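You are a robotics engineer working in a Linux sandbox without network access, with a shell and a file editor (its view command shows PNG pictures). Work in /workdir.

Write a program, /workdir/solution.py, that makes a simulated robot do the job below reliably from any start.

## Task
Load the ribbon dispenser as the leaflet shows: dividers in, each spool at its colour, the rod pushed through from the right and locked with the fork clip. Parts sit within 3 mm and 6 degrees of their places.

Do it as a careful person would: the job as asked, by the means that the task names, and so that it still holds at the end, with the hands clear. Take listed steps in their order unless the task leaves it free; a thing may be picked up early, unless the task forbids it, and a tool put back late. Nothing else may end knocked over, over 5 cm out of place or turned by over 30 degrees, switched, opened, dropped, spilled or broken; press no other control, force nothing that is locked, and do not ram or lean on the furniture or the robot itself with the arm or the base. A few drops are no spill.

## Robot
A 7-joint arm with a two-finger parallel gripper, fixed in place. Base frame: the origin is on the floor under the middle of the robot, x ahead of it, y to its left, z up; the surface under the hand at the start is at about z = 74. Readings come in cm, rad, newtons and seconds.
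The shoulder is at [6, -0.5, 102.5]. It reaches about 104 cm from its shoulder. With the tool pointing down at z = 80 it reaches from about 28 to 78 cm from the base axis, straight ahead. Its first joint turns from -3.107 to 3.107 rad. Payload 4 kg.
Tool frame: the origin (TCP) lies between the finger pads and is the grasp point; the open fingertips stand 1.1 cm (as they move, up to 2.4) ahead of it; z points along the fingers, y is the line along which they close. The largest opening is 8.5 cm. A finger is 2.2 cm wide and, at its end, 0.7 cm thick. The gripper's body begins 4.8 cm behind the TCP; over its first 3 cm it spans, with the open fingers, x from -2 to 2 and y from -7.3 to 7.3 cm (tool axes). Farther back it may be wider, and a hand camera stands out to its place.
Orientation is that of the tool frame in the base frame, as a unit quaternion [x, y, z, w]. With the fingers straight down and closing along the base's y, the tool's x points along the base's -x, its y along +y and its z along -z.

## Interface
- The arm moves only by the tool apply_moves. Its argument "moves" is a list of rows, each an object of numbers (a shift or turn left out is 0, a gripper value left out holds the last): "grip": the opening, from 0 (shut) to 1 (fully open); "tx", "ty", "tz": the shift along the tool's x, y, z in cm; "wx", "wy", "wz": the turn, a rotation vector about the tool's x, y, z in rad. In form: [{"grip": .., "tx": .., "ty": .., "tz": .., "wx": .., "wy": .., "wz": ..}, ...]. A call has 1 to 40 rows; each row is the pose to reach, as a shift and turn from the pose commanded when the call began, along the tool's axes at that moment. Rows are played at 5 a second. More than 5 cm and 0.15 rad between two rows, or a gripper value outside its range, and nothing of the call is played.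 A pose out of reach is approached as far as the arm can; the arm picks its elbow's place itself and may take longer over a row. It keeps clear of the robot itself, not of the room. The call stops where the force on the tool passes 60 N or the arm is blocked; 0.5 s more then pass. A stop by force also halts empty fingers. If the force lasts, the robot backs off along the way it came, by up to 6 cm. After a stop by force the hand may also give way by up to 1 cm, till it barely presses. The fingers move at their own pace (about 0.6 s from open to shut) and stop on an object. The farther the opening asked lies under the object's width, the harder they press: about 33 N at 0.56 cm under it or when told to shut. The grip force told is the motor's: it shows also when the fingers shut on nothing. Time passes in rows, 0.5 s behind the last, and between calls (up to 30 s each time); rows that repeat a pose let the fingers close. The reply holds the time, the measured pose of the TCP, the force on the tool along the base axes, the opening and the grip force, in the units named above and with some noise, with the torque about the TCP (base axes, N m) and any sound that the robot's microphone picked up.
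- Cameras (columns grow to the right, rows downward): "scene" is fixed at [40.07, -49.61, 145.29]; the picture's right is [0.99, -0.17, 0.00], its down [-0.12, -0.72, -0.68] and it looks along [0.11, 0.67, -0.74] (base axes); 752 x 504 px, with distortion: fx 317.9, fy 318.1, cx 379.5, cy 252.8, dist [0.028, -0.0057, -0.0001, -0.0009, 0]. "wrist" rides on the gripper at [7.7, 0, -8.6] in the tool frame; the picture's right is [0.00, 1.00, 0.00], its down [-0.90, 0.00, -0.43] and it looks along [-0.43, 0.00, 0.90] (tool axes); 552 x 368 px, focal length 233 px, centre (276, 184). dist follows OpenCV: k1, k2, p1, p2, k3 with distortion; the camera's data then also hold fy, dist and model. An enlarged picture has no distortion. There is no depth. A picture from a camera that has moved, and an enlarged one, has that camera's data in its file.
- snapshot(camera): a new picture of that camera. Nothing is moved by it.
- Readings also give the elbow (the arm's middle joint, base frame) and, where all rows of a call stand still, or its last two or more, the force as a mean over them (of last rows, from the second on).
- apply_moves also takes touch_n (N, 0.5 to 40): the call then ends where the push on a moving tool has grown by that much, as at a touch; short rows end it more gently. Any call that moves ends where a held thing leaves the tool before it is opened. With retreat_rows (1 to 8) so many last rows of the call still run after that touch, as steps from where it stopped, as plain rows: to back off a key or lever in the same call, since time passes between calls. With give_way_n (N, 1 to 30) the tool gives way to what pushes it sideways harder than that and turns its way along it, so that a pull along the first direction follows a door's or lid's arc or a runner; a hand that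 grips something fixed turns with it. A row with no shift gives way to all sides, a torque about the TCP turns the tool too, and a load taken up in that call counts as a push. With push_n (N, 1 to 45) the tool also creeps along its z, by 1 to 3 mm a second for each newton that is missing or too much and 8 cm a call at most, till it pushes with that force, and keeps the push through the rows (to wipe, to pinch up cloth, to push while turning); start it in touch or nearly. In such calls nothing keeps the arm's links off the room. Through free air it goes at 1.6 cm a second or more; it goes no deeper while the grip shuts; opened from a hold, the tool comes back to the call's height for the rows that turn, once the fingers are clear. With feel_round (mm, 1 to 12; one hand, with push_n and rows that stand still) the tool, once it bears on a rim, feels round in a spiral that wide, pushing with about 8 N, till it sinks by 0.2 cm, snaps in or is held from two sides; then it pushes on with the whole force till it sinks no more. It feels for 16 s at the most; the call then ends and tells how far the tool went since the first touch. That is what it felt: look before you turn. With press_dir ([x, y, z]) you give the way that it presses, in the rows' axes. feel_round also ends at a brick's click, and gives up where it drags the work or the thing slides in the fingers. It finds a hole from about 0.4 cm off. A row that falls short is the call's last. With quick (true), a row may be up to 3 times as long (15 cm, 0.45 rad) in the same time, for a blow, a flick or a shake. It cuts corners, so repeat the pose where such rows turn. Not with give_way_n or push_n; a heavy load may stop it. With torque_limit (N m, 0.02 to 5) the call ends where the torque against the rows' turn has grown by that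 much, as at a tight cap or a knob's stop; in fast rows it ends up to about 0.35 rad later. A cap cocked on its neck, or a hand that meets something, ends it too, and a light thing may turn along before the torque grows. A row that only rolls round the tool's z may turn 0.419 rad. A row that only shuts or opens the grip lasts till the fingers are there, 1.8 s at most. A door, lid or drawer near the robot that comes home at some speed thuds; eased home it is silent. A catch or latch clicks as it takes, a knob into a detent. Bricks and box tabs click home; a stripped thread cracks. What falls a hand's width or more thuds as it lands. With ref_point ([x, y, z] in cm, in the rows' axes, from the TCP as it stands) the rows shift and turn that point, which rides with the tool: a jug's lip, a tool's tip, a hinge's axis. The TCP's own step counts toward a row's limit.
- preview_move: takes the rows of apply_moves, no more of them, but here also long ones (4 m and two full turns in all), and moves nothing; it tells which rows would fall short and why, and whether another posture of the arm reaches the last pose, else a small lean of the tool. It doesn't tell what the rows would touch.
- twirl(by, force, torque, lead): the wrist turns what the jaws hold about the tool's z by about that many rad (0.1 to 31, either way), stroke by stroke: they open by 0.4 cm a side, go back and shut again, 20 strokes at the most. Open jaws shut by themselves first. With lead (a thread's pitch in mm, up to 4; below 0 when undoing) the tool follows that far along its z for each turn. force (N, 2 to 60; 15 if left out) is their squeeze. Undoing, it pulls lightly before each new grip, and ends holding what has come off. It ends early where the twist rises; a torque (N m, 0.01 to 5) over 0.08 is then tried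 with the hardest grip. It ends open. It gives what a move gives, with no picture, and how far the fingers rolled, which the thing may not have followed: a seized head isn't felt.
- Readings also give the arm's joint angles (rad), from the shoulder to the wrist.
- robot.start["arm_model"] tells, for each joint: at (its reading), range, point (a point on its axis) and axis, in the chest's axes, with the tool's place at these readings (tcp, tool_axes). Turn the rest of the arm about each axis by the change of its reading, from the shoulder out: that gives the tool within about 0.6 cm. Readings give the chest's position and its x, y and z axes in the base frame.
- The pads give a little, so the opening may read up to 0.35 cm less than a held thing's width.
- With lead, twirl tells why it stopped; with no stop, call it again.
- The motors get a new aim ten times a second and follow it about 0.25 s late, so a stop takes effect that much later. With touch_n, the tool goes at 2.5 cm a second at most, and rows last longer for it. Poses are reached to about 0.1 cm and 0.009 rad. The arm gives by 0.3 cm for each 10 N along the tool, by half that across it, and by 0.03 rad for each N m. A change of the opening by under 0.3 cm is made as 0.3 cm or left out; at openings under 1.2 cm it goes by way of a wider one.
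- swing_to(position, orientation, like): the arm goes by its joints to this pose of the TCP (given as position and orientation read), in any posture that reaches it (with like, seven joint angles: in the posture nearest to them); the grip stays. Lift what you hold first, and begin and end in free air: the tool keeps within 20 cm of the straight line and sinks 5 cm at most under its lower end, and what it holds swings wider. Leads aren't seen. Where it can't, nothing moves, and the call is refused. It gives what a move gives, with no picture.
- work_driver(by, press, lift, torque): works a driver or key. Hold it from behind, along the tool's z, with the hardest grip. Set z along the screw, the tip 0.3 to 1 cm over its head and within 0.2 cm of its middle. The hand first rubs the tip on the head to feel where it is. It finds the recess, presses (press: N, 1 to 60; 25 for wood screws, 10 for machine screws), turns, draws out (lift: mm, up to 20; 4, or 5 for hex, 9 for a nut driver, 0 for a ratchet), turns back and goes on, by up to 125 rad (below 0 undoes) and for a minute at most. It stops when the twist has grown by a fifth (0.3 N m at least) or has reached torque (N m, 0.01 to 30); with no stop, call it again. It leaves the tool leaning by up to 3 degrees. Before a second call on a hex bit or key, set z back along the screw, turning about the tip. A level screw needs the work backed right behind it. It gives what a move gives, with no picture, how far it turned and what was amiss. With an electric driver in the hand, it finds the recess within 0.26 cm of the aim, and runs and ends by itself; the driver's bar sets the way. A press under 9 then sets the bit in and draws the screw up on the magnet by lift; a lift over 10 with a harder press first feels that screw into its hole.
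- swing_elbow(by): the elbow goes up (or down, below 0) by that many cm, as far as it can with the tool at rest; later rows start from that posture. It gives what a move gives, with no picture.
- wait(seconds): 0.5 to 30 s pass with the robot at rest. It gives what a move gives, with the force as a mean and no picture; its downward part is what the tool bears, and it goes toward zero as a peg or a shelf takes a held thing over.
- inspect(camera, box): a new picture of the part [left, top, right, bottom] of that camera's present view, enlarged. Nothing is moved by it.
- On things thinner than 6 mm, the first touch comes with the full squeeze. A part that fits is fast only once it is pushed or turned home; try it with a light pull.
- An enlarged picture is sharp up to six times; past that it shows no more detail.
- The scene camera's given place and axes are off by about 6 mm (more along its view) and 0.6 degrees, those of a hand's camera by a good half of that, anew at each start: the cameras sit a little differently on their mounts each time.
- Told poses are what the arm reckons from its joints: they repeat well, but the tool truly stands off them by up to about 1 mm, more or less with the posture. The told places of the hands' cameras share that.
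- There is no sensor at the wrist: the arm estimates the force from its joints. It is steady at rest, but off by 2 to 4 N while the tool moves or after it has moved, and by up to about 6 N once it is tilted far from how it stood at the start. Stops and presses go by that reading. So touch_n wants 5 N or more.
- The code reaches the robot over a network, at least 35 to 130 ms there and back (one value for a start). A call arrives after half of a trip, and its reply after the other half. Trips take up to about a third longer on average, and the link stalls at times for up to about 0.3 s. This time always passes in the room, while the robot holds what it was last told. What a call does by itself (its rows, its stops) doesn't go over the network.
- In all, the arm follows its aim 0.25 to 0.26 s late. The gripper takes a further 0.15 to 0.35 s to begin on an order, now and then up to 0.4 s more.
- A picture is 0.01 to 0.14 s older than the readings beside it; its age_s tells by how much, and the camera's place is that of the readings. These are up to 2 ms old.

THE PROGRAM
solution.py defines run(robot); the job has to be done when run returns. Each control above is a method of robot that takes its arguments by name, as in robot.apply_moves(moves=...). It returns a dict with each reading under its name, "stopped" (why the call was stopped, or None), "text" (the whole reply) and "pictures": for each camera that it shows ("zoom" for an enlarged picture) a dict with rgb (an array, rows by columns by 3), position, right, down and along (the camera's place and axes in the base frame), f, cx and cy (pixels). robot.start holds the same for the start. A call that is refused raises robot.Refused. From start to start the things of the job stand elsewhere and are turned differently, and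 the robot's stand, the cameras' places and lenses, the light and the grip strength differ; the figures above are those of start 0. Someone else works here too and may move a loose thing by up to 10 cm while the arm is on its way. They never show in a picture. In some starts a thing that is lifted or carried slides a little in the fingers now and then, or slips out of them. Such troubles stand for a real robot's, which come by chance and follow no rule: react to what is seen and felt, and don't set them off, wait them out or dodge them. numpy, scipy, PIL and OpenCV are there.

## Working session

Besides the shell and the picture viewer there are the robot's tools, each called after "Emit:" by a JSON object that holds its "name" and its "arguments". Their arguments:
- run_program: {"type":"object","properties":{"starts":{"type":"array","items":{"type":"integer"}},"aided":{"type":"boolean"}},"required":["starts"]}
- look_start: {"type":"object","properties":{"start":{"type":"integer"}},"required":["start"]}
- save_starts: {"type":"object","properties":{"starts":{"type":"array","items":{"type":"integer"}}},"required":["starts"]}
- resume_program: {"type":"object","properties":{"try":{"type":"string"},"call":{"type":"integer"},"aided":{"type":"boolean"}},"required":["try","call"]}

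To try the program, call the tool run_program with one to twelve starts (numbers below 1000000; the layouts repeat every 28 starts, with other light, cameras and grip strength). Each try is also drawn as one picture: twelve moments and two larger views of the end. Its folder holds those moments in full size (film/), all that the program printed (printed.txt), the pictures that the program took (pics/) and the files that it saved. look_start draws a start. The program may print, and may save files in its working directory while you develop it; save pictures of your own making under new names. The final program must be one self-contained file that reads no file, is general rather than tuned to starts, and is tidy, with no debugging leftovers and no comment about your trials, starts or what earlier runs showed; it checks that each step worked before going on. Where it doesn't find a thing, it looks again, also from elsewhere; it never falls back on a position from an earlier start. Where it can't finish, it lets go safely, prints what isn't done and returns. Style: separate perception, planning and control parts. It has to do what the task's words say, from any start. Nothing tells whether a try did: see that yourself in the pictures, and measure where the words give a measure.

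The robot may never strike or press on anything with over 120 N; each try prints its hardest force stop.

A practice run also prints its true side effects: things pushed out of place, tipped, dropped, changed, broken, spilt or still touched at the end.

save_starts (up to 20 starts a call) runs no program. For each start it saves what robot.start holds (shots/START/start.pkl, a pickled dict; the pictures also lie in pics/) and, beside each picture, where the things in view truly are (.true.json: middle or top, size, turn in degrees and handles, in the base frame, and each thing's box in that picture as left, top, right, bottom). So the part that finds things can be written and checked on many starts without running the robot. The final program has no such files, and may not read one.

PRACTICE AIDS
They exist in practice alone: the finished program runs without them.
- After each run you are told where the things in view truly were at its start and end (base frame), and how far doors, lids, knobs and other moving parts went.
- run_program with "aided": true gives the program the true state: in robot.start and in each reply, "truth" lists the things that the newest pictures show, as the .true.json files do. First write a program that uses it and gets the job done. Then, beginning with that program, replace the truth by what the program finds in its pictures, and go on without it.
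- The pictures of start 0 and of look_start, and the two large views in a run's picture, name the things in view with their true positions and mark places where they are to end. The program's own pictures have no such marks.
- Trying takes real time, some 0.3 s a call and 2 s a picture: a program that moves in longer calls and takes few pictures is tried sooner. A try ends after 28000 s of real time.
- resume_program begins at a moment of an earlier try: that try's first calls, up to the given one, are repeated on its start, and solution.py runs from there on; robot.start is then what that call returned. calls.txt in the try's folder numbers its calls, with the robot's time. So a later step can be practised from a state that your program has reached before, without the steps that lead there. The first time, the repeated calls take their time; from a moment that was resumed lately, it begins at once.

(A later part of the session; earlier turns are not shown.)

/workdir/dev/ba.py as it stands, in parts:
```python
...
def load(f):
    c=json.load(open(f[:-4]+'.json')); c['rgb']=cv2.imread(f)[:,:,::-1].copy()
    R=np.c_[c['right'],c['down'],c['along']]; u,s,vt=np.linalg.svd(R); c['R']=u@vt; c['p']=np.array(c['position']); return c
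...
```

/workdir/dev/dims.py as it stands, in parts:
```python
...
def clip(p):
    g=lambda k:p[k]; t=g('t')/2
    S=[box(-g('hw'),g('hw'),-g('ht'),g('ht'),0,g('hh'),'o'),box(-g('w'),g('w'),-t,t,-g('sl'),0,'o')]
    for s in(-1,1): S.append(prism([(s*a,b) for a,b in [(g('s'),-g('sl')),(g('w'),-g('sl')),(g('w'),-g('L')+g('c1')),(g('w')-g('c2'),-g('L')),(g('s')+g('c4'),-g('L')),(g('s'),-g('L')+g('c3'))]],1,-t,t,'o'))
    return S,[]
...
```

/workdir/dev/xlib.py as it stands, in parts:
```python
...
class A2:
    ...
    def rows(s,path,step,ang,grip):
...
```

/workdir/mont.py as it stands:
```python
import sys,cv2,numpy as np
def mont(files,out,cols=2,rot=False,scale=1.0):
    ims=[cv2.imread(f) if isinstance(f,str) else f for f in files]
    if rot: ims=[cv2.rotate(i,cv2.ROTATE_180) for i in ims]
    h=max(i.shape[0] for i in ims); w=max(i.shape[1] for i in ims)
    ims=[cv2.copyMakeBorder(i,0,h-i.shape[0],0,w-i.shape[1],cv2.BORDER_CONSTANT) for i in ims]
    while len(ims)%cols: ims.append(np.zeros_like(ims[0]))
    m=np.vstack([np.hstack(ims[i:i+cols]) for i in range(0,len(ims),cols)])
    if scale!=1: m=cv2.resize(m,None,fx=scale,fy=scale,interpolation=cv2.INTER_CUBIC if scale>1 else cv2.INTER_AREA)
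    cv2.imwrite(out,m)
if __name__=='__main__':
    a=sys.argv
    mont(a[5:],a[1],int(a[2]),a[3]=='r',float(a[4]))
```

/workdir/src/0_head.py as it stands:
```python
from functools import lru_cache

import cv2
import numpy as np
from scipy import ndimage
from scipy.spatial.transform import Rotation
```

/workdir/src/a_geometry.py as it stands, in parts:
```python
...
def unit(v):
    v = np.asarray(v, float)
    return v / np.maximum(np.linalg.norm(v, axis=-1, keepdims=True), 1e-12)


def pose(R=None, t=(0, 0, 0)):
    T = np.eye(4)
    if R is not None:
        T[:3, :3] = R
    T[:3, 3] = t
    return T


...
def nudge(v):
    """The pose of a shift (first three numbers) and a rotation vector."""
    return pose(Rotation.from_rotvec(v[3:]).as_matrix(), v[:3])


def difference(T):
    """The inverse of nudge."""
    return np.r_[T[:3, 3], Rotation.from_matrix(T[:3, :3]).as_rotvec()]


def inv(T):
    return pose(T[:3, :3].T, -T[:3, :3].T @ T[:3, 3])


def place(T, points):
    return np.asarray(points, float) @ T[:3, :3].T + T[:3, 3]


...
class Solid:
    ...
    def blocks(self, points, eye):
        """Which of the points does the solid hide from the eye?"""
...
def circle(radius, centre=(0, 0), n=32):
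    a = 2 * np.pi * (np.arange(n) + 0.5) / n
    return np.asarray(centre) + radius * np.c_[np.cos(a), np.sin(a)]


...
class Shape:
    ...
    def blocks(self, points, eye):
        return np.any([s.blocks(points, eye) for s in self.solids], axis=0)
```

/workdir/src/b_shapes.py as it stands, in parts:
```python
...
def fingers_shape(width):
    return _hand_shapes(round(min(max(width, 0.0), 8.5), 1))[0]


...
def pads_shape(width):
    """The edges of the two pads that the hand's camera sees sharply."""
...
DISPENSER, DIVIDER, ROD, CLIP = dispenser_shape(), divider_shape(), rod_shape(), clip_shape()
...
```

Emit:
{"name": "run_program", "arguments": {"starts": [2,3,4,5,6,7,8,9], "aided": true}}

```text
start 2: the program ran to its end; ended at 190 s after 136 calls; force stops 0; side effects: none; picture: runs/012_start2/film.png
truly, at the start (base frame, cm): white ribbon dispenser middle [66.2, -7.5, 76.9], turned -80.0 degrees; red ribbon spool middle [53.2, 0.4, 77.1], turned -168.0 degrees; yellow ribbon spool middle [49.8, 16.2, 77.1], turned -168.0 degrees; green ribbon spool middle [54.3, -4.9, 77.1], turned -168.0 degrees; blue ribbon spool middle [51.0, 10.9, 77.1], turned -168.0 degrees; pink ribbon spool middle [52.1, 5.6, 77.1], turned -168.0 degrees; black divider middle [78.1, 2.1, 77.3], turned -91.0 degrees; black divider middle [78.0, -2.4, 77.3], turned -91.0 degrees; black divider middle [77.9, -6.9, 77.3], turned -91.0 degrees; black divider middle [77.8, -11.4, 77.3], turned -91.0 degrees; orange fork clip middle [69.7, 13.4, 74.5], turned 0.0 degrees; spindle rod middle [61.4, -32.5, 76.5], turned -37.0 degrees; rod rest middle [62.1, -31.6, 75.4], turned -127.0 degrees
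truly, at the end (base frame, cm): white ribbon dispenser middle [66.2, -7.5, 76.9], turned -80.0 degrees; red ribbon spool middle [65.2, -2.2, 78.0], turned -170.0 degrees; yellow ribbon spool middle [65.8, -4.9, 78.0], turned -170.0 degrees; green ribbon spool middle [66.2, -7.8, 78.0], turned -170.0 degrees; blue ribbon spool middle [66.8, -10.5, 78.0], turned -170.0 degrees; pink ribbon spool middle [67.2, -13.3, 78.0], turned 10.0 degrees; black divider middle [65.6, -3.6, 78.2], turned -80.0 degrees; black divider middle [78.0, -2.4, 77.3], turned -90.0 degrees; black divider middle [66.5, -9.1, 78.2], turned -80.0 degrees; black divider middle [67.0, -12.0, 78.2], turned -80.0 degrees; orange fork clip middle [69.7, 13.4, 74.5], turned 0.0 degrees; spindle rod middle [73.7, -10.5, 75.1], turned 21.0 degrees; rod rest middle [62.1, -31.6, 75.4], turned -127.0 degrees; divider rest middle [78.1, -2.4, 74.9], turned -91.0 degrees; leaflet middle [93.2, -7.0, 87.3], turned -90.0 degrees; spool rest middle [52.1, 5.6, 74.6], turned -78.0 degrees
div1 lift 33.2 stopped in row 5: the held thing left the tool; the commanded pose is now the measured one w 0.0 []
rod [ 0.69 -9.81 12.25]

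start 3: the program ran to its end; ended at 189 s after 136 calls; force stops 0; side effects: none; picture: runs/012_start3/film.png
truly, at the start (base frame, cm): white ribbon dispenser middle [59.9, -4.8, 76.9], turned -86.0 degrees; red ribbon spool middle [42.1, -4.4, 77.1], turned 157.0 degrees; yellow ribbon spool middle [48.4, 10.6, 77.1], turned 157.0 degrees; green ribbon spool middle [40.1, -9.4, 77.1], turned 157.0 degrees; blue ribbon spool middle [46.3, 5.6, 77.1], turned 157.0 degrees; pink ribbon spool middle [44.2, 0.6, 77.1], turned 157.0 degrees; black divider middle [73.5, 0.7, 77.3], turned -90.0 degrees; black divider middle [73.5, -3.8, 77.3], turned -90.0 degrees; black divider middle [73.5, -8.3, 77.3], turned -90.0 degrees; black divider middle [73.6, -12.8, 77.3], turned -90.0 degrees; orange fork clip middle [67.4, 17.8, 74.5], turned 167.0 degrees; spindle rod middle [61.0, -32.5, 76.5], turned -15.0 degrees; spool rest middle [44.2, 0.6, 74.6], turned -113.0 degrees; divider rest middle [73.5, -3.8, 74.9], turned -90.0 degrees; rod rest middle [61.3, -31.4, 75.4], turned -105.0 degrees
truly, at the end (base frame, cm): white ribbon dispenser middle [59.9, -4.8, 76.9], turned -86.0 degrees; red ribbon spool middle [59.5, 0.6, 78.0], turned -176.0 degrees; yellow ribbon spool middle [59.7, -2.2, 78.0], turned -177.0 degrees; green ribbon spool middle [59.9, -5.1, 78.0], turned -176.0 degrees; blue ribbon spool middle [60.1, -7.8, 78.0], turned -177.0 degrees; pink ribbon spool middle [60.3, -10.6, 78.0], turned -176.0 degrees; black divider middle [59.6, -0.8, 78.2], turned -86.0 degrees; black divider middle [59.8, -3.7, 78.2], turned -86.0 degrees; black divider middle [60.0, -6.5, 78.2], turned -86.0 degrees; black divider middle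 [60.2, -9.3, 78.2], turned -86.0 degrees; orange fork clip middle [67.4, 17.8, 74.5], turned 167.0 degrees; spindle rod middle [59.9, -5.3, 78.0], turned 4.0 degrees; divider rest middle [73.5, -3.8, 74.9], turned -90.0 degrees; rod rest middle [61.3, -31.4, 75.4], turned -105.0 degrees; spool rest middle [44.2, 0.6, 74.6], turned -113.0 degrees; leaflet middle [88.2, -9.3, 87.3], turned -90.0 degrees
rod [ 0.02 -7.78  4.07]

start 4: the program ran to its end; ended at 189 s after 136 calls; force stops 0; side effects: none; picture: runs/012_start4/film.png
truly, at the start (base frame, cm): white ribbon dispenser middle [59.8, -17.5, 76.9], turned -93.0 degrees; red ribbon spool middle [50.2, -4.2, 77.1], turned -177.0 degrees; yellow ribbon spool middle [49.3, 11.9, 77.1], turned -177.0 degrees; green ribbon spool middle [50.5, -9.6, 77.1], turned -177.0 degrees; blue ribbon spool middle [49.6, 6.5, 77.1], turned -177.0 degrees; pink ribbon spool middle [49.9, 1.2, 77.1], turned -177.0 degrees; black divider middle [73.6, -7.5, 77.3], turned -90.0 degrees; black divider middle [73.6, -12.0, 77.3], turned -90.0 degrees; black divider middle [73.6, -16.5, 77.3], turned -90.0 degrees; black divider middle [73.6, -21.0, 77.3], turned -90.0 degrees; orange fork clip middle [65.5, -0.8, 74.5], turned 115.0 degrees; spindle rod middle [48.0, -29.5, 76.5], turned -11.0 degrees; rod rest middle [48.2, -28.4, 75.4], turned -101.0 degrees
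truly, at the end (base frame, cm): white ribbon dispenser middle [59.8, -17.5, 76.9], turned -93.0 degrees; red ribbon spool middle [60.1, -12.1, 78.0], turned 176.0 degrees; yellow ribbon spool middle [59.9, -14.9, 78.0], turned 177.0 degrees; green ribbon spool middle [59.8, -17.8, 78.0], turned 178.0 degrees; blue ribbon spool middle [59.6, -20.5, 78.0], turned 177.0 degrees; pink ribbon spool middle [59.2, -23.5, 78.0], turned -3.0 degrees; black divider middle [60.0, -13.5, 78.2], turned -93.0 degrees; black divider middle [59.9, -16.4, 78.2], turned -93.0 degrees; black divider middle [59.8, -19.2, 78.2], turned -93.0 degrees; black divider middle [59.6, -22.0, 78.2], turned -93.0 degrees; orange fork clip middle [65.5, -0.8, 74.5], turned 115.0 degrees; spindle rod middle [52.2, -14.0, 74.9], turned -22.0 degrees; rod rest middle [45.8, -28.4, 75.4], turned -83.0 degrees; divider rest middle [73.6, -11.9, 74.9], turned -90.0 degrees; leaflet middle [88.2, -17.0, 87.3], turned -90.0 degrees; spool rest middle [49.6, 1.2, 74.6], turned -89.0 degrees
yellow left 0.38
green left 1.42
blue left 0.41
rod [-3.09 -5.01 12.17]

start 5: the program ran to its end; ended at 184 s after 136 calls; force stops 0; side effects: none; picture: runs/012_start5/film.png
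truly, at the start (base frame, cm): white ribbon dispenser middle [61.6, -8.4, 76.9], turned -90.0 degrees; red ribbon spool middle [49.4, 4.8, 77.1], turned -164.0 degrees; yellow ribbon spool middle [44.9, 20.3, 77.1], turned -164.0 degrees; green ribbon spool middle [50.9, -0.4, 77.1], turned -164.0 degrees; blue ribbon spool middle [46.4, 15.1, 77.1], turned -164.0 degrees; pink ribbon spool middle [47.9, 9.9, 77.1], turned -164.0 degrees; black divider middle [72.9, 6.7, 77.3], turned -88.0 degrees; black divider middle [73.0, 2.2, 77.3], turned -88.0 degrees; black divider middle [73.1, -2.3, 77.3], turned -88.0 degrees; black divider middle [73.3, -6.8, 77.3], turned -88.0 degrees; orange fork clip middle [68.6, 13.9, 74.8], turned -36.0 degrees; spindle rod middle [46.9, -17.0, 76.5], turned 38.0 degrees; spool rest middle [47.9, 9.9, 74.6], turned -74.0 degrees; rod rest middle [46.3, -16.1, 75.4], turned -52.0 degrees; divider rest middle [73.0, 2.2, 74.9], turned -88.0 degrees
truly, at the end (base frame, cm): 
red left 5.46
pink left 5.36
rod [-2.93 -5.73 12.15]

start 6: the program ran to its end; ended at 195 s after 136 calls; force stops 0; side effects: none; picture: runs/012_start6/film.png
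truly, at the start (base frame, cm): white ribbon dispenser middle [62.6, 1.5, 76.9], turned -95.0 degrees; red ribbon spool middle [47.7, 8.5, 77.1], turned -172.0 degrees; yellow ribbon spool middle [45.3, 24.6, 77.1], turned -172.0 degrees; green ribbon spool middle [48.4, 3.2, 77.1], turned -172.0 degrees; blue ribbon spool middle [46.1, 19.2, 77.1], turned -172.0 degrees; pink ribbon spool middle [46.9, 13.9, 77.1], turned -172.0 degrees; black divider middle [73.6, 12.5, 77.3], turned -90.0 degrees; black divider middle [73.6, 8.0, 77.3], turned -90.0 degrees; black divider middle [73.6, 3.5, 77.3], turned -90.0 degrees; black divider middle [73.6, -1.0, 77.3], turned -90.0 degrees; orange fork clip middle [56.7, 19.2, 74.5], turned -87.0 degrees; spindle rod middle [50.2, -20.2, 76.5], turned 22.0 degrees; spool rest middle [46.9, 13.9, 74.6], turned -82.0 degrees; divider rest middle [73.6, 8.0, 74.9], turned -90.0 degrees
truly, at the end (base frame, cm): white ribbon dispenser middle [62.6, 1.5, 76.9], turned -95.0 degrees; red ribbon spool middle [63.0, 6.9, 78.0], turned 175.0 degrees; yellow ribbon spool middle [62.8, 4.1, 78.0], turned -5.0 degrees; green ribbon spool middle [62.6, 1.3, 78.0], turned -5.0 degrees; blue ribbon spool middle [62.3, -1.6, 78.0], turned -5.0 degrees; pink ribbon spool middle [62.1, -4.4, 78.0], turned -5.0 degrees; black divider middle [63.0, 5.5, 78.2], turned -95.0 degrees; black divider middle [62.7, 2.7, 78.2], turned -95.0 degrees; black divider middle [62.5, -0.2, 78.2], turned -95.0 degrees; black divider middle [62.2, -3.0, 78.2], turned -95.0 degrees; orange fork clip middle [56.7, 19.2, 74.5], turned -87.0 degrees; spindle rod middle [62.6, 1.0, 78.0], turned -5.0 degrees; rod rest middle [49.8, -19.2, 75.4], turned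 -68.0 degrees; divider rest middle [73.6, 8.0, 74.9], turned -90.0 degrees; leaflet middle [88.2, 3.0, 87.3], turned -90.0 degrees; spool rest middle [46.9, 13.9, 74.6], turned -82.0 degrees
rod [ 0.   -7.62  3.99]

start 7: the program ran to its end; ended at 184 s after 136 calls; force stops 0; side effects: none; picture: runs/012_start7/film.png
truly, at the start (base frame, cm): white ribbon dispenser middle [66.8, -1.9, 76.9], turned -97.0 degrees; red ribbon spool middle [52.0, 4.5, 77.1], turned 179.0 degrees; yellow ribbon spool middle [52.4, 20.7, 77.1], turned 179.0 degrees; green ribbon spool middle [51.9, -0.9, 77.1], turned 179.0 degrees; blue ribbon spool middle [52.2, 15.3, 77.1], turned 179.0 degrees; pink ribbon spool middle [52.1, 9.9, 77.1], turned 179.0 degrees; black divider middle [78.6, 7.5, 77.3], turned -90.0 degrees; black divider middle [78.6, 3.0, 77.3], turned -90.0 degrees; black divider middle [78.6, -1.5, 77.3], turned -90.0 degrees; black divider middle [78.6, -6.0, 77.3], turned -90.0 degrees; orange fork clip middle [65.3, 15.3, 74.5], turned -24.0 degrees; spindle rod middle [49.1, -15.5, 76.5], turned 7.0 degrees; rod rest middle [49.1, -14.4, 75.4], turned -83.0 degrees; white shelf bar middle [54.8, -48.8, 74.8], turned -90.0 degrees
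truly, at the end (base frame, cm): white ribbon dispenser middle [66.8, -1.9, 76.9], turned -97.0 degrees; red ribbon spool middle [67.4, 3.5, 78.0], turned 173.0 degrees; yellow ribbon spool middle [67.1, 0.7, 78.0], turned 172.0 degrees; green ribbon spool middle [66.8, -2.2, 78.0], turned 173.0 degrees; blue ribbon spool middle [66.5, -4.8, 78.0], turned 173.0 degrees; pink ribbon spool middle [66.1, -7.7, 78.0], turned 173.0 degrees; black divider middle [78.5, 7.5, 77.3], turned -90.0 degrees; black divider middle [66.9, -0.7, 78.2], turned -97.0 degrees; black divider middle [66.6, -3.5, 78.2], turned -97.0 degrees; black divider middle [66.3, -6.3, 78.2], turned -97.0 degrees; orange fork clip middle [65.3, 15.3, 74.5], turned -24.0 degrees; spindle rod middle [66.7, -2.4, 78.0], turned -7.0 degrees; rod rest middle [49.0, -14.4, 75.4], turned -83.0 degrees; divider rest middle [78.6, 3.0, 74.9], turned -90.0 degrees; spool rest middle [52.1, 9.9, 74.6], turned -91.0 degrees; leaflet middle [93.7, -0.5, 87.3], turned -91.0 degrees
div0 lift 15.5 stopped in row 5: the held thing left the tool; the commanded pose is now the measured one w 0.0 []
div 2 left 0.56
rod [-0.01 -7.72  4.04]

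start 8: the program ran to its end; ended at 201 s after 136 calls; force stops 0; side effects: none; picture: runs/012_start8/film.png
truly, at the start (base frame, cm): white ribbon dispenser middle [66.5, 2.3, 76.9], turned -97.0 degrees; red ribbon spool middle [44.7, 6.8, 77.1], turned 148.0 degrees; yellow ribbon spool middle [53.4, 20.5, 77.1], turned 148.0 degrees; green ribbon spool middle [41.8, 2.2, 77.1], turned 148.0 degrees; blue ribbon spool middle [50.5, 15.9, 77.1], turned 148.0 degrees; pink ribbon spool middle [47.6, 11.3, 77.1], turned 148.0 degrees; black divider middle [78.3, 8.6, 77.3], turned -86.0 degrees; black divider middle [78.6, 4.1, 77.3], turned -86.0 degrees; black divider middle [78.9, -0.4, 77.3], turned -86.0 degrees; black divider middle [79.2, -4.9, 77.3], turned -86.0 degrees; orange fork clip middle [62.6, 19.1, 74.5], turned -85.0 degrees; spindle rod middle [48.9, -12.9, 76.5], turned -30.0 degrees; spool rest middle [47.6, 11.3, 74.6], turned -122.0 degrees; rod rest middle [49.5, -11.9, 75.4], turned -120.0 degrees
truly, at the end (base frame, cm): white ribbon dispenser middle [66.5, 2.3, 76.9], turned -97.0 degrees; red ribbon spool middle [67.2, 7.8, 78.0], turned 173.0 degrees; yellow ribbon spool middle [66.9, 5.0, 78.0], turned 173.0 degrees; green ribbon spool middle [66.5, 2.1, 78.0], turned 173.0 degrees; blue ribbon spool middle [66.1, -0.8, 78.0], turned 173.0 degrees; pink ribbon spool middle [65.8, -3.5, 78.0], turned 173.0 degrees; black divider middle [67.0, 6.3, 78.2], turned -97.0 degrees; black divider middle [66.6, 3.5, 78.2], turned -97.0 degrees; black divider middle [66.3, 0.6, 78.2], turned -97.0 degrees; black divider middle [65.9, -2.2, 78.2], turned -97.0 degrees; orange fork clip middle [62.6,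 19.1, 74.5], turned -85.0 degrees; spindle rod middle [66.4, 1.8, 78.0], turned -7.0 degrees; rod rest middle [49.5, -11.9, 75.4], turned -120.0 degrees; divider rest middle [78.6, 4.2, 74.9], turned -86.0 degrees; leaflet middle [94.1, -4.9, 87.3], turned -90.0 degrees; spool rest middle [47.6, 11.3, 74.6], turned -122.0 degrees
rod [-0.02 -7.84  4.01]

start 9: the program ran to its end; ended at 197 s after 136 calls; force stops 0; side effects: none; picture: runs/012_start9/film.png
truly, at the start (base frame, cm): white ribbon dispenser middle [61.4, -7.3, 76.9], turned -78.0 degrees; red ribbon spool middle [47.7, 0.1, 77.1], turned -163.0 degrees; yellow ribbon spool middle [43.1, 15.6, 77.1], turned -163.0 degrees; green ribbon spool middle [49.2, -5.1, 77.1], turned -163.0 degrees; blue ribbon spool middle [44.6, 10.4, 77.1], turned -163.0 degrees; pink ribbon spool middle [46.1, 5.2, 77.1], turned -163.0 degrees; black divider middle [73.6, 2.5, 77.3], turned -90.0 degrees; black divider middle [73.6, -2.0, 77.3], turned -90.0 degrees; black divider middle [73.6, -6.5, 77.3], turned -90.0 degrees; black divider middle [73.6, -11.0, 77.3], turned -90.0 degrees; orange fork clip middle [67.3, 17.6, 74.5], turned -89.0 degrees; spindle rod middle [53.3, -30.5, 76.5], turned -27.0 degrees; spool rest middle [46.1, 5.2, 74.6], turned -73.0 degrees
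truly, at the end (base frame, cm): white ribbon dispenser middle [61.4, -7.3, 76.9], turned -78.0 degrees; red ribbon spool middle [60.2, -2.0, 78.0], turned -168.0 degrees; yellow ribbon spool middle [60.8, -4.8, 78.0], turned -168.0 degrees; green ribbon spool middle [61.5, -7.6, 78.0], turned -168.0 degrees; blue ribbon spool middle [61.6, -8.2, 82.0], turned -84.0 degrees; pink ribbon spool middle [64.6, -22.3, 75.1], turned -72.0 degrees; black divider middle [60.6, -3.4, 78.2], turned -78.0 degrees; black divider middle [61.2, -6.1, 78.2], turned -78.0 degrees; black divider middle [61.8, -8.9, 78.2], turned -78.0 degrees; black divider middle [62.3, -11.6, 78.2], turned -78.0 degrees; orange fork clip middle [67.3, 17.6, 74.5], turned -89.0 degrees; spindle rod middle [59.7, -12.9, 77.6], turned -27.0 degrees; rod rest middle [53.8, -29.5, 75.4], turned -117.0 degrees; divider rest middle [73.6, -2.0, 74.9], turned -90.0 degrees; leaflet middle [88.2, -7.0, 87.3], turned -90.0 degrees; spool rest middle [46.1, 5.2, 74.6], turned -73.0 degrees
div 3 left 0.67
blue left 5.76
pink left 5.47
rod [-1.48 -7.46 12.09]
```

```bash
cd /workdir && cat > dev/an5.py <<'EOF'
import sys,pickle,numpy as np
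for s in sys.argv[1:]:
    L=pickle.load(open(f'runs/{s}/log.pkl','rb')); print('==',s)
    out={}
    for e in L:
        tag=e['tag'].split()
        ex=[l for l in e['text'].split('\n') if l.split(':')[0] not in ('time','position','orientation','force','moment','width','gripper_force','joint angles','elbow','chest position','chest axes',"joints allow a turn about the tool's z of",'mean force') and 'force on the tool changed' not in l]
        if ex and e['tag']!='start': print(e['tag'],[x[:230] for x in ex])
        if len(tag)<2 or tag[1] not in('shut','lift','over'): continue
        key={'div':'divider','rod':'spindle'}.get(tag[0][:3],tag[0]+' ribbon')
        c=[t for t in e['truth'] if key in t['name'] and 'rest' not in t['name']]
        if not c: continue
        T=e['tool']; rel=[T[:3,:3].T@(np.array(t['centre'])-T[:3,3]) for t in c]; r=min(rel,key=lambda r:np.linalg.norm(r-[0,0,2]))
        out.setdefault(tag[0],[]).append((r,e['w']))
    for k,v in out.items():
        d=[np.round(r-v[0][0],1) for r,w in v[1:]]
        if any(np.abs(x).max()>0.15 for x in d): print(k,np.round(v[0][0],1),d,[w for r,w in v])
EOF
python3 dev/an5.py 012_start{2,3,4,5,6,7,8,9}
```

```text
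== 012_start2
div1 lift ['stopped in row 5: the held thing left the tool; the commanded pose is now the measured one']
div lost ['stopped in row 5: the held thing left the tool; the commanded pose is now the measured one']
div lost ['stopped in row 5: the held thing left the tool; the commanded pose is now the measured one']
rod over ['out of reach, approached as far as the arm can: row 3 (row 3: joint 4 at its end (1 is at the shoulder); short by 0.8 cm and 0.035 rad)']
div1 [-0.3 -0.   3.4] [array([-2.5,  0. ,  6.8])] [0.39, 0.0]
== 012_start3
== 012_start4
rod over ['out of reach, approached as far as the arm can: row 3 (row 3: joint 4 at its end (1 is at the shoulder); short by 1.1 cm and 0.017 rad)']
yellow [0.  0.  1.6] [array([ 0. , -0.1,  0. ]), array([0. , 0. , 0.4])] [4.93, 4.93, 4.87]
blue [-0.  -0.   1.7] [array([-0. , -0. ,  0.1]), array([0. , 0.1, 0.2])] [5.0, 5.0, 4.93]
== 012_start5
rod over ['out of reach, approached as far as the arm can: row 5 (row 5: joint 4 at its end (1 is at the shoulder); short by 2.0 cm and 0.087 rad)']
== 012_start6
== 012_start7
div0 lift ['stopped in row 5: the held thing left the tool; the commanded pose is now the measured one']
div lost ['stopped in row 5: the held thing left the tool; the commanded pose is now the measured one']
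div lost ['stopped in row 5: the held thing left the tool; the commanded pose is now the measured one']
div0 [-0.4 -0.   3.4] [array([-2.5,  0. ,  6.6])] [0.4, 0.0]
div2 [-0.3 -0.   3.4] [array([0., 0., 0.]), array([-0.2, -0.1,  0.5])] [0.4, 0.4, 0.4]
== 012_start8
== 012_start9
rod over ['out of reach, approached as far as the arm can: row 4 (row 4: joint 4 at its end (1 is at the shoulder); short by 3.0 cm and 0.105 rad)']
blue [ 0.  -0.   1.5] [array([-0. ,  0.1,  0.1]), array([-0.1, -0. ,  0.5])] [4.92, 4.92, 4.88]
```

```bash
cd /workdir
python3 - <<'EOF'
import pickle,json,glob
s=pickle.load(open('shots/1/start.pkl','rb')); m=s['arm_model']
for k,v in m.items(): print(k,v)
names=set()
for i in range(28):
    d=None;rows=[]
    for f in glob.glob(f'shots/{i}/pics/*.true.json'):
        for t in json.load(open(f))['things']:
            names.add(t['name'])
            if 'dispenser' in t['name']: d=t
            if 'sign' in t['name'] or 'card' in t['name']: rows.append((t['name'],t['centre'],t['size'],t['yaw']))
    if rows: print(i,d['centre'],d['yaw'],rows[0])
print(names)
EOF
ls runs/012_start2/pics | tail -12;  python3 mont.py pics/m1.png 2 n 1.0 $(ls runs/012_start2/pics/*scene.png | tail -1) $(ls runs/012_start9/pics/*scene.png | tail -1) $(ls runs/012_start2/pics/*wrist.png | sed -n 2p) $(ls runs/012_start9/pics/*wrist.png | sed -n 2p)
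```

```text
at [-0.06894, 0.25429, -0.68487, 1.78634, 0.17523, 1.16204, 2.47156]
range [[-3.05433, 3.05433], [-2.19911, 2.19911], [-3.05433, 3.05433], [0.03491, 2.53073], [-3.05433, 3.05433], [-2.04204, 2.04204], [-3.05433, 3.05433]]
point [[6.0, 0.0, -12.84], [5.96, -0.54, 0.0], [11.2, -1.54, 20.36], [16.13, -1.38, 40.82], [30.76, 11.01, 32.64], [38.37, 17.06, 28.43], [38.37, 17.07, 11.69]]
axis [[0.0, 0.0, 1.0], [0.0689, 0.9976, 0.0], [-0.251, 0.0173, -0.9678], [-0.5574, 0.8148, 0.1592], [-0.7194, -0.5697, 0.3974], [-0.6211, 0.7837, -0.0008], [-0.0006, 0.0005, 1.0]]
slides [False, False, False, False, False, False, False]
tcp [38.38, 17.06, -2.52]
tool_axes [[-1.0, -0.0001, -0.0006], [-0.0001, 1.0, -0.0005], [0.0006, -0.0005, -1.0]]
{'red ribbon spool', 'green ribbon spool', 'orange fork clip', 'leaflet', 'rod rest', 'spool rest', 'blue sweet roll', 'yellow ribbon spool', 'divider rest', 'yellow sweet roll', 'pink ribbon spool', 'spindle rod', 'white ribbon dispenser', 'white shelf bar', 'black divider', 'pink sweet roll', 'blue ribbon spool'}
147_scene.json
147_scene.png
149_wrist.json
149_wrist.png
152_wrist.json
152_wrist.png
155_wrist.json
155_wrist.png
157_wrist.json
157_wrist.png
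162_scene.json
162_scene.png
```

View /workdir/pics/m1.png

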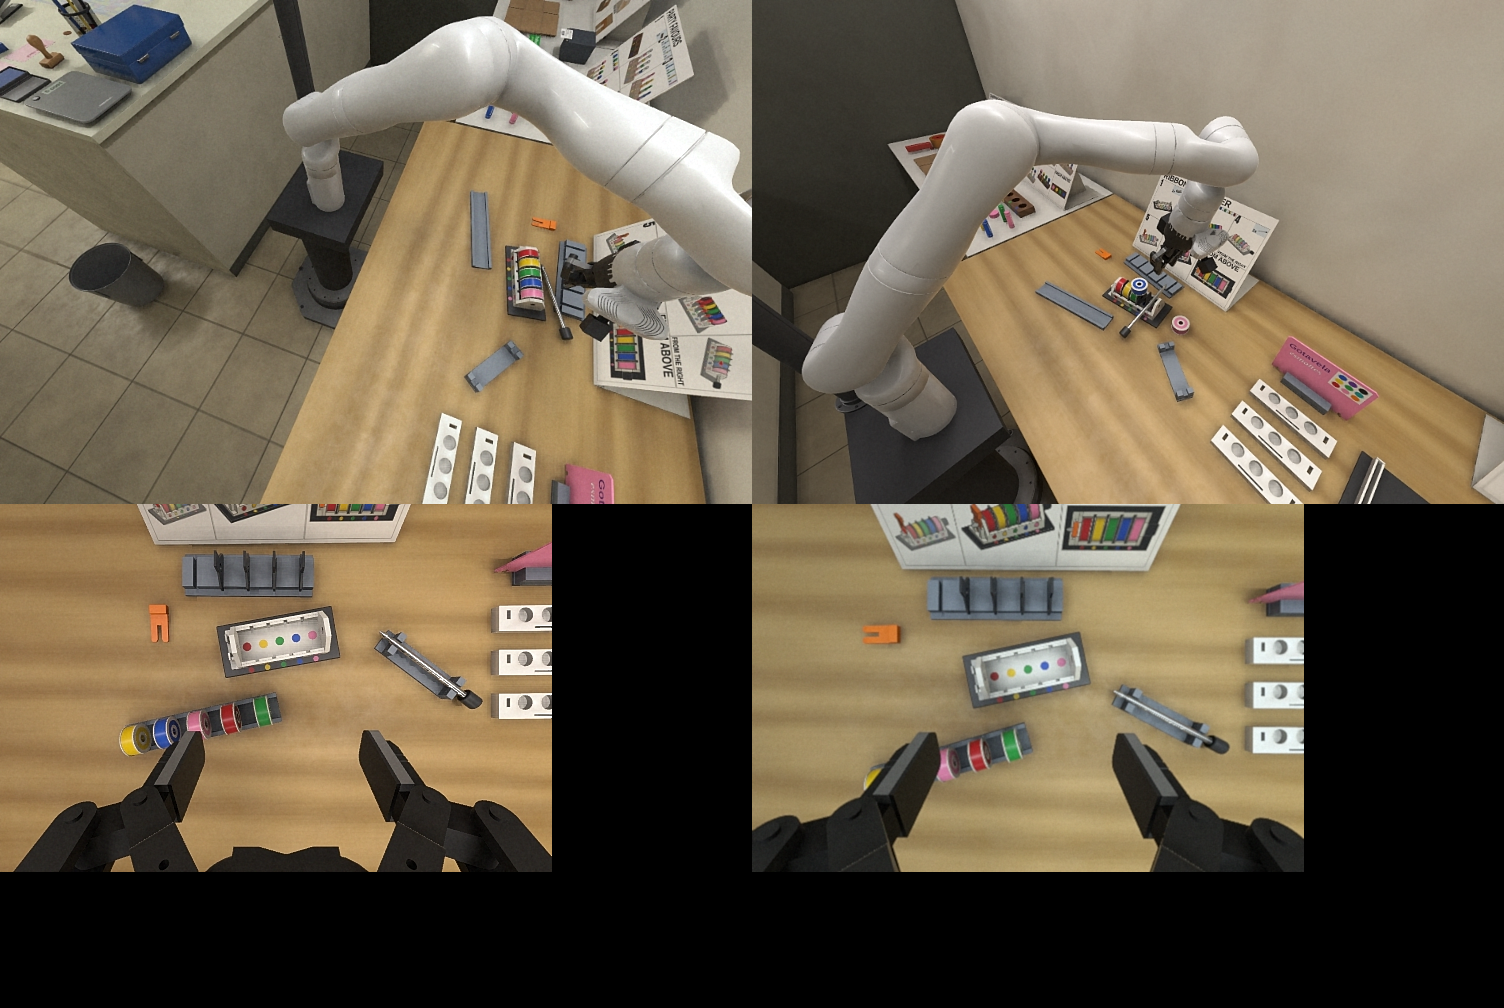

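```bash
cd /workdir && cat > src/c_views.py <<'EOF'


# --------------------------------------------------------------------------
# Perception, part 1: pictures of the hand's camera and the tones in them
# --------------------------------------------------------------------------

CAMERA_MOUNT = pose(np.array([[0, 1, 0], [-0.9023, 0, -0.4311], [-0.4311, 0, 0.9023]]).T,
                    (7.7, 0, -8.6))
WOOD_RGB = np.array([190, 150, 95]) / 255
# tone: (hue from, hue to, saturation from, saturation to), under a light that shows WOOD_RGB
CHROMA = {"red": (-9, 11, 0.58, 2), "orange": (12, 38, 0.66, 2), "yellow": (40, 66, 0.54, 2),
          "green": (85, 165, 0.3, 2), "blue": (195, 250, 0.4, 2), "pink": (-50, -1, 0.22, 0.6),
          "wood": (22, 52, 0.29, 0.64)}


def ramp(x, zero, one):
    return np.clip((x - zero) / (one - zero), 0, 1)


def wood_gains(rgb):
    """Channel gains that give the table, which fills most of the picture, its usual colour."""
    pixels = cv2.blur(rgb[:220], (5, 5)).reshape(-1, 3) / 255
    red, green, blue = pixels.T
    woody = (red > 0.25) & (blue < 0.85 * red) & (blue > 0.2 * red) & (green > 1.08 * blue)
    if woody.mean() < 0.1:
        return np.ones(3)
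    unclipped = woody & (red <= max(0.93, np.percentile(red[woody], 10)))
    gains = np.median(WOOD_RGB / WOOD_RGB[1] * green[unclipped, None] / pixels[unclipped], axis=0)
    return gains * WOOD_RGB[1] / np.median(green[woody])


class View:
    """One picture, with the places of the camera and of the hand when it was taken."""

    def __init__(self, image, focal, centre, tool, width, mount):
        self.image, self.focal, self.centre = image, focal, np.asarray(centre, float)
        self.tool, self.width, self.camera = tool, width, tool @ mount
        self.size = np.array(image.shape[1::-1])
        self._tones = {}

    @property
    def eye(self):
        return self.camera[:3, 3]

    @property
    def hand(self):
        return fingers_shape(self.width), self.tool

    def project(self, points):
        p = place(inv(self.camera), points)
        return self.centre + self.focal * p[..., :2] / np.maximum(p[..., 2:], 0.1)

    def shows(self, pixels, border=3):
        return np.all((pixels > border) & (pixels < self.size - 1 - border), axis=-1)

    def at_height(self, pixel, z):
        """The point at height z that is seen in this pixel."""
        ray = self.camera[:3, :3] @ np.r_[(pixel - self.centre) / self.focal, 1]
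        return self.eye + ray * (z - self.eye[2]) / min(ray[2], -0.05)

    def pixels_per_cm(self, point):
        return self.focal / max(place(inv(self.camera), point)[2], 1.0)

    def reduced(self, factor):
        if factor > 0.9:
            return self
        image = cv2.resize(self.image, None, fx=factor, fy=factor, interpolation=cv2.INTER_AREA)
        return View(image, self.focal * factor, (self.centre + 0.5) * factor - 0.5,
                    self.tool, self.width, inv(self.tool) @ self.camera)

    @cached_property
    def shades(self):
        """The picture on a scale on which edges count alike in light and in shade."""
        return np.sqrt(cv2.GaussianBlur(self.image, (0, 0), 0.7) + 0.02)

    @cached_property
    def hsv(self):
        return cv2.split(cv2.cvtColor(cv2.GaussianBlur(self.image, (0, 0), 0.7), cv2.COLOR_RGB2HSV))

    def tone(self, name):
        """How much each pixel looks like this tone, from 0 to 1."""
        if name not in self._tones:
            self._tones[name] = self._likeness(name).astype(np.float32)
        return self._tones[name]

    def _likeness(self, name):
        hue, saturation, value = self.hsv
        if name in CHROMA:
            first, last, least, most = CHROMA[name]
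            off = np.abs((hue - (first + last) / 2 + 180) % 360 - 180) - (last - first) / 2
            return (ramp(off, 2.5, -2.5) * ramp(saturation, least - 0.05, least + 0.05)
                    * ramp(saturation, most + 0.05, most - 0.05) * ramp(value, 0.1, 0.2))
        plain = ramp(saturation * ramp(value, 0.05, 0.3), 0.42, 0.3)
        if name == "black":
            return plain * ramp(value, 0.52, 0.34)
        if name == "grey":
            return ramp(saturation, 0.32, 0.22) * ramp(value, 0.1, 0.2) * ramp(value, 0.95, 0.8)
        if name == "white":
            return ramp(saturation, 0.38, 0.28) * ramp(value, 0.45, 0.65)
        return 1 - self.tone("wood")

    def paint(self, shape, T, canvas=None, origin=(0, 0), value=lambda solid: 1):
        """Draw a placed shape's solids, the far ones first."""
        canvas = np.zeros(self.image.shape[:2], np.uint8) if canvas is None else canvas
        eye = place(inv(T), self.eye)
        for solid in sorted(shape.solids, key=lambda s: -abs(s.middle[2] - eye[2])):
            pixels = np.clip(self.project(place(T, solid.corners)) - origin, -2000, 2000)
            hull = cv2.convexHull(np.round(pixels * 8).astype(np.int32))
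            cv2.fillConvexPoly(canvas, hull, value(solid), shift=3)
        return canvas

    def sample(self, layer, pixels):
        pixels = pixels.astype(np.float32)
        return cv2.remap(layer, pixels[..., 0], pixels[..., 1], cv2.INTER_LINEAR,
                         borderMode=cv2.BORDER_REPLICATE)

    def unhidden(self, points, hiders):
        """Which of the points lie in the picture, clear of the hand and the placed shapes?"""
        seen = self.shows(self.project(points))
        for shape, T in [self.hand, *hiders]:
            if seen.any():
                back = inv(T)
                seen[seen] = ~shape.blocks(place(back, points[seen]), place(back, self.eye))
        return seen
EOF
cat > src/d_fit.py <<'EOF'


# --------------------------------------------------------------------------
# Perception, part 2: fitting a shape's edges to pictures
# --------------------------------------------------------------------------

class Trace:
    """The visible edges of a placed shape in one view, and the steps of shade across them."""

    def __init__(self, view, shape, T, hiders, most=500):
        self.view = view
        towards = place(inv(T), view.eye) - shape.point
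        first, second = (np.sum(n * towards, 1) > 0 for n in (shape.n1, shape.n2))
        outline = (first != second) & shape.convex
        drawn = np.where(shape.sharp, first | second | (~shape.convex & (shape.tone != "line")), outline)
        index = np.flatnonzero(drawn & view.shows(view.project(place(T, shape.point))))
        index = index[np.random.default_rng(0).permutation(len(index))[:2 * most]]
        lifted = place(T, shape.point[index] + 0.04 * shape.away[index])
        index = index[view.unhidden(lifted, [(shape, T), *hiders])][:most]
        self.points, self.outline, self.tone = place(T, shape.point[index]), outline[index], shape.tone[index]
        self.pixels = view.project(self.points)
        along, away = (view.project(place(T, shape.point[index] + 0.01 * d[index])) - self.pixels
                       for d in (shape.along, shape.away))
        self.normal = unit(along)[:, ::-1] * (1, -1)
        self.normal[np.sum(self.normal * away, 1) < 0] *= -1

    def __len__(self):
        return len(self.points)

    def slopes(self, frame):
        """Pixels that each edge moves for a small shift and turn of the shape in this frame."""
        R = self.view.camera[:3, :3]
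        p = (self.points - self.view.eye) @ R
        pull = np.c_[self.normal, -np.sum(self.normal * p[:, :2], 1) / p[:, 2]]
        pull = (pull * self.view.focal / p[:, 2:]) @ R.T @ frame[:3, :3]
        return np.c_[pull, np.cross(place(inv(frame), self.points), pull)]

    def steps(self, reach, count):
        """Offsets and strengths of the clearest steps within reach pixels of each edge."""
        offsets = np.arange(-reach - 3, reach + 4)
        line = self.pixels[:, None] + offsets[:, None] * self.normal[:, None]
        aside = self.normal[:, None, ::-1] * (1, -1)
        shades = sum(self.view.sample(self.view.shades, line + k * aside) for k in (-2, 0, 2)) / 3
        rise = np.linalg.norm(shades[:, 2:] - shades[:, :-2], axis=2)[:, 1:-1]
        before, middle, after = rise[:, :-2], rise[:, 1:-1], rise[:, 2:]
        peak = (middle > before) & (middle >= after) & self.view.shows(line[:, 3:-3], 1)
        where = offsets[3:-3] + (after - before) / np.maximum(4 * middle - 2 * (before + after), 1e-6) * peak
        strength = peak * middle ** 2 / (middle ** 2 + 0.05 ** 2)
        for tone in set(self.tone[self.outline]) - {"mixed"}:
            rows = self.outline & (self.tone == tone)
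            likeness = self.view.sample(self.view.tone(tone), line[rows])
            strength[rows] *= (0.4 + 0.6 * likeness[:, :-6]) * (1 - 0.25 * likeness[:, 6:])
        best = np.argsort(-strength, axis=1)[:, :count]
        return np.take_along_axis(where, best, 1), np.take_along_axis(strength, best, 1)


def search_steps(slopes, where, strength, reach):
    """The motion, within -1 to 1 on each axis, that lays most edges on steps."""
    rng = np.random.default_rng(0)
    grid, rows = np.arange(-reach, reach + 0.5, 0.5), np.arange(len(slopes))
    size = np.sqrt(np.mean(slopes ** 2, axis=0))
    trials = rng.uniform(-1, 1, (2500, 6)) * rng.uniform(0.3, 1, (2500, 1)) ** 0.5
    for blur in np.geomspace(max(reach / 8, 1.5), 1.0, 5):
        table = np.max(strength[..., None] * np.exp(-0.5 * ((grid - where[..., None]) / blur) ** 2), axis=1)
        columns = np.clip(np.round((trials @ slopes.T + reach) * 2), 0, len(grid) - 1).astype(int)
        score = table[rows, columns].mean(1) * (1 - 0.04 * np.sum(trials ** 2, 1))
        leaders = trials[np.argsort(-score)[:40]]
        scatter = np.minimum(0.8 * blur / np.maximum(size, 1e-6), 0.25)
        trials = np.clip(np.repeat(leaders, 25, 0) + rng.normal(size=(1000, 6)) * scatter, -1, 1)
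        trials[::25] = leaders
    return leaders[0] * (size > 0)


def settle_steps(slopes, where, strength, so_far):
    """A robust least squares motion onto the nearest steps, held back by what was known."""
    motion, rows = np.zeros(slopes.shape[1]), np.arange(len(slopes))
    for blur in (2.0, 1.5, 1.2, 1.0, 0.8, 0.8):
        pull = strength * np.exp(-0.5 * ((where - (slopes @ motion)[:, None]) / blur) ** 2)
        best = pull.argmax(1)
        weighted = slopes * pull[rows, best, None] / 4
        motion = np.linalg.solve(weighted.T @ slopes + np.eye(len(motion)),
                                 weighted.T @ where[rows, best] - so_far)
    return motion


def leeway(x, y, z, about_x, about_y, about_z):
    """How far a pose may be off along (cm) and about (degrees) the axes of a frame."""
    return np.r_[x, y, z, np.radians([about_x, about_y, about_z])]


@dataclass
class Fit:
    pose: np.ndarray
    edges: float = 0.0
    tones: float = 0.0
    seen: float = 0.0

    @property
    def quality(self):
        return self.edges * self.tones


def judge(shape, T, views, hiders=()):
    """How well do the outline and the tones of a placed shape agree with the views?"""
    hits, likeness, areas, whole = [], [], [], 1e-6
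    for view in views:
        trace = Trace(view, shape, T, hiders)
        if trace.outline.any():
            where, strength = trace.steps(4, 3)
            blur = max(1.2, 0.04 * view.pixels_per_cm(T[:3, 3]))
            hits += list(np.max(strength * np.exp(-0.5 * (where / blur) ** 2), axis=1)[trace.outline])
        eye = place(inv(T), view.eye)
        area = np.sum(unit(eye - shape.skin) * shape.skin_normal, 1)
        lifted = shape.skin + 0.03 * shape.skin_normal
        front = area > 0
        front[front] = ~shape.blocks(lifted[front], eye)
        whole += area[front].sum()
        front[front] = view.unhidden(place(T, lifted[front]), hiders)
        for tone in set(shape.skin_tone[front]):
            rows = front & (shape.skin_tone == tone)
            likeness += list(view.sample(view.tone(tone), view.project(place(T, shape.skin[rows]))[None])[0])
            areas += list(area[rows])
    if len(hits) < 8 or len(areas) < 3:
        return Fit(T)
    return Fit(T, float(np.mean(hits)), float(np.average(likeness, weights=areas)), sum(areas) / whole)


def fit_shape(shape, T, views, slack, hiders=(), axes=None):
    """Move a placed shape, within the slack about its middle, onto its edges in the views."""
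    middle = shape.corners.mean(0)
    frame = pose((T if axes is None else axes)[:3, :3], place(T, middle))
    local, so_far = inv(frame) @ T, np.zeros(6)
    for share in (1.0, 0.3, 0, 0):
        traces = [t for t in (Trace(v, shape, frame @ local, hiders, 250 if share else 500)
                              for v in views) if len(t)]
        if sum(map(len, traces)) < 12:
            return Fit(T)
        slopes = np.vstack([t.slopes(frame) for t in traces]) * slack
        reach = int(np.clip(share * np.percentile(np.linalg.norm(slopes, axis=1), 90) + 3, 5, 70))
        where, strength = map(np.vstack, zip(*(t.steps(reach, 7) for t in traces)))
        if share:
            motion = share * search_steps(share * slopes, where, strength, reach)
        else:
            motion = settle_steps(slopes, where, strength, so_far)
        frame, so_far = frame @ nudge(motion * slack), so_far + motion
    return judge(shape, frame @ local, views, hiders)


def calibrate_mount(mount, dispenser, views, hiders, pad_views):
    """The camera's true place on the hand, from the dispenser seen from several sides and the pads."""
    slack = np.r_[leeway(0.3, 0.3, 0.3, 0.5, 0.5, 0.5), leeway(0.5, 0.5, 0.1, 0.15, 0.15, 2)]
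    so_far = np.zeros(12)
    for reach in (20, 6, 5, 5):
        parts = []
        for view in views + pad_views:
            view.camera = view.tool @ mount
            pads = view in pad_views
            shape, T = (pads_shape(view.width), view.tool) if pads else (DISPENSER, dispenser)
            trace = Trace(view, shape, T, () if pads else hiders)
            if len(trace):
                slopes = np.c_[-trace.slopes(view.camera), trace.slopes(dispenser) * (not pads)] * slack
                parts.append((slopes, *trace.steps(reach, 7)))
        slopes, where, strength = map(np.vstack, zip(*parts))
        if reach > 10:
            motion = search_steps(slopes, where, strength, reach)
        else:
            motion = settle_steps(slopes, where, strength, so_far)
        so_far += motion
        mount, dispenser = mount @ nudge((motion * slack)[:6]), dispenser @ nudge((motion * slack)[6:])
    return mount, dispenser
EOF
sed -i 's/^from functools import lru_cache/from dataclasses import dataclass\nfrom functools import cached_property, lru_cache/' src/0_head.py
cat > dev/off.py <<'EOF'
"""offline helpers"""
import glob,json,sys,time,pickle,os
sys.path.insert(0,'/workdir')
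exec(''.join(open(f).read() for f in sorted(glob.glob('/workdir/src/*.py'))))
from PIL import Image
np.set_printoptions(precision=2,suppress=True,linewidth=160)
def load(png,width=8.5,gains=None,mount=CAMERA_MOUNT,tool=None):
    j=json.load(open(png[:-4]+'.json')); rgb=np.array(Image.open(png).convert('RGB'))
    cam=pose(Rotation.from_matrix(np.c_[j['right'],j['down'],j['along']]).as_matrix(),j['position'])
    if gains is None: gains=wood_gains(rgb)
    v=View((rgb*gains/255).astype(np.float32),j['f'],(j['cx']-.5,j['cy']-.5),cam@inv(CAMERA_MOUNT) if tool is None else tool,width,mount); v.gains=gains
    return v
def overlay(view,items,scale=1,hiders=()):
    im=cv2.resize(np.clip(view.image*255,0,255).astype(np.uint8),None,fx=scale,fy=scale,interpolation=cv2.INTER_CUBIC)
    cols=[(0,255,0),(255,0,255),(0,255,255),(255,255,0),(255,0,0)]
    for k,(s,T) in enumerate(items):
        t=Trace(view,s,T,[h for h in list(hiders)+list(items) if h[1] is not T],2000)
        for p in (t.pixels+.5)*scale-.5: cv2.circle(im,(int(p[0]*8),int(p[1]*8)),7,cols[k%5],-1,cv2.LINE_AA,3)
    return im
def sheet(ims,cols,out='/workdir/pics/m1.png'):
    h=max(i.shape[0] for i in ims); w=max(i.shape[1] for i in ims); rows=(len(ims)+cols-1)//cols
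    S=np.zeros((rows*h,cols*w,3),np.uint8)
    for k,i in enumerate(ims): S[k//cols*h:k//cols*h+i.shape[0],k%cols*w:k%cols*w+i.shape[1]]=i
    Image.fromarray(S).save(out)
def show6(T): d=difference(T); return np.r_[d[:3],np.degrees(d[3:])]
def tone_picture(v):
    pal=dict(wood=(120,90,40),white=(255,255,255),grey=(110,130,150),black=(0,0,0),red=(255,0,0),orange=(255,140,0),yellow=(255,255,0),green=(0,200,0),blue=(0,0,255),pink=(255,130,220))
    L=np.stack([v.tone(t)*(1.05 if t=='black' else 1) for t in pal]+[np.full(v.image.shape[:2],0.4)]); return np.array(list(pal.values())+[(0,255,255)],np.uint8)[L.argmax(0)]
EOF
sed -i 's/trials = rng.uniform(-1, 1, (2500, 6))/trials = rng.uniform(-1, 1, (2500, len(size)))/; s/rng.normal(size=(1000, 6))/rng.normal(size=(1000, len(size)))/' src/d_fit.py
cat > dev/p1.py <<'EOF'
exec(open('/workdir/dev/off.py').read())
fs=['runs/007_start%d/pics/004_wrist.png'%s for s in (0,12)]+[sorted(glob.glob('runs/012_start%d/pics/*wrist.png'%s))[1] for s in (3,4,5,6,7,8)]
ims=[]
for f in fs:
    v=load(f); print(v.gains); ims+=[overlay(v,[])[:290],tone_picture(v)[:290]]
sheet(ims,4)
EOF
python3 dev/p1.py
```

```text
[1.04 0.97 0.88]
[1.19 1.15 1.09]
[1.09 1.07 1.06]
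[1.2  1.14 1.08]
[1.06 0.99 0.86]
[1.04 0.96 0.88]
[0.84 0.82 0.81]
[1.15 1.12 1.06]
```

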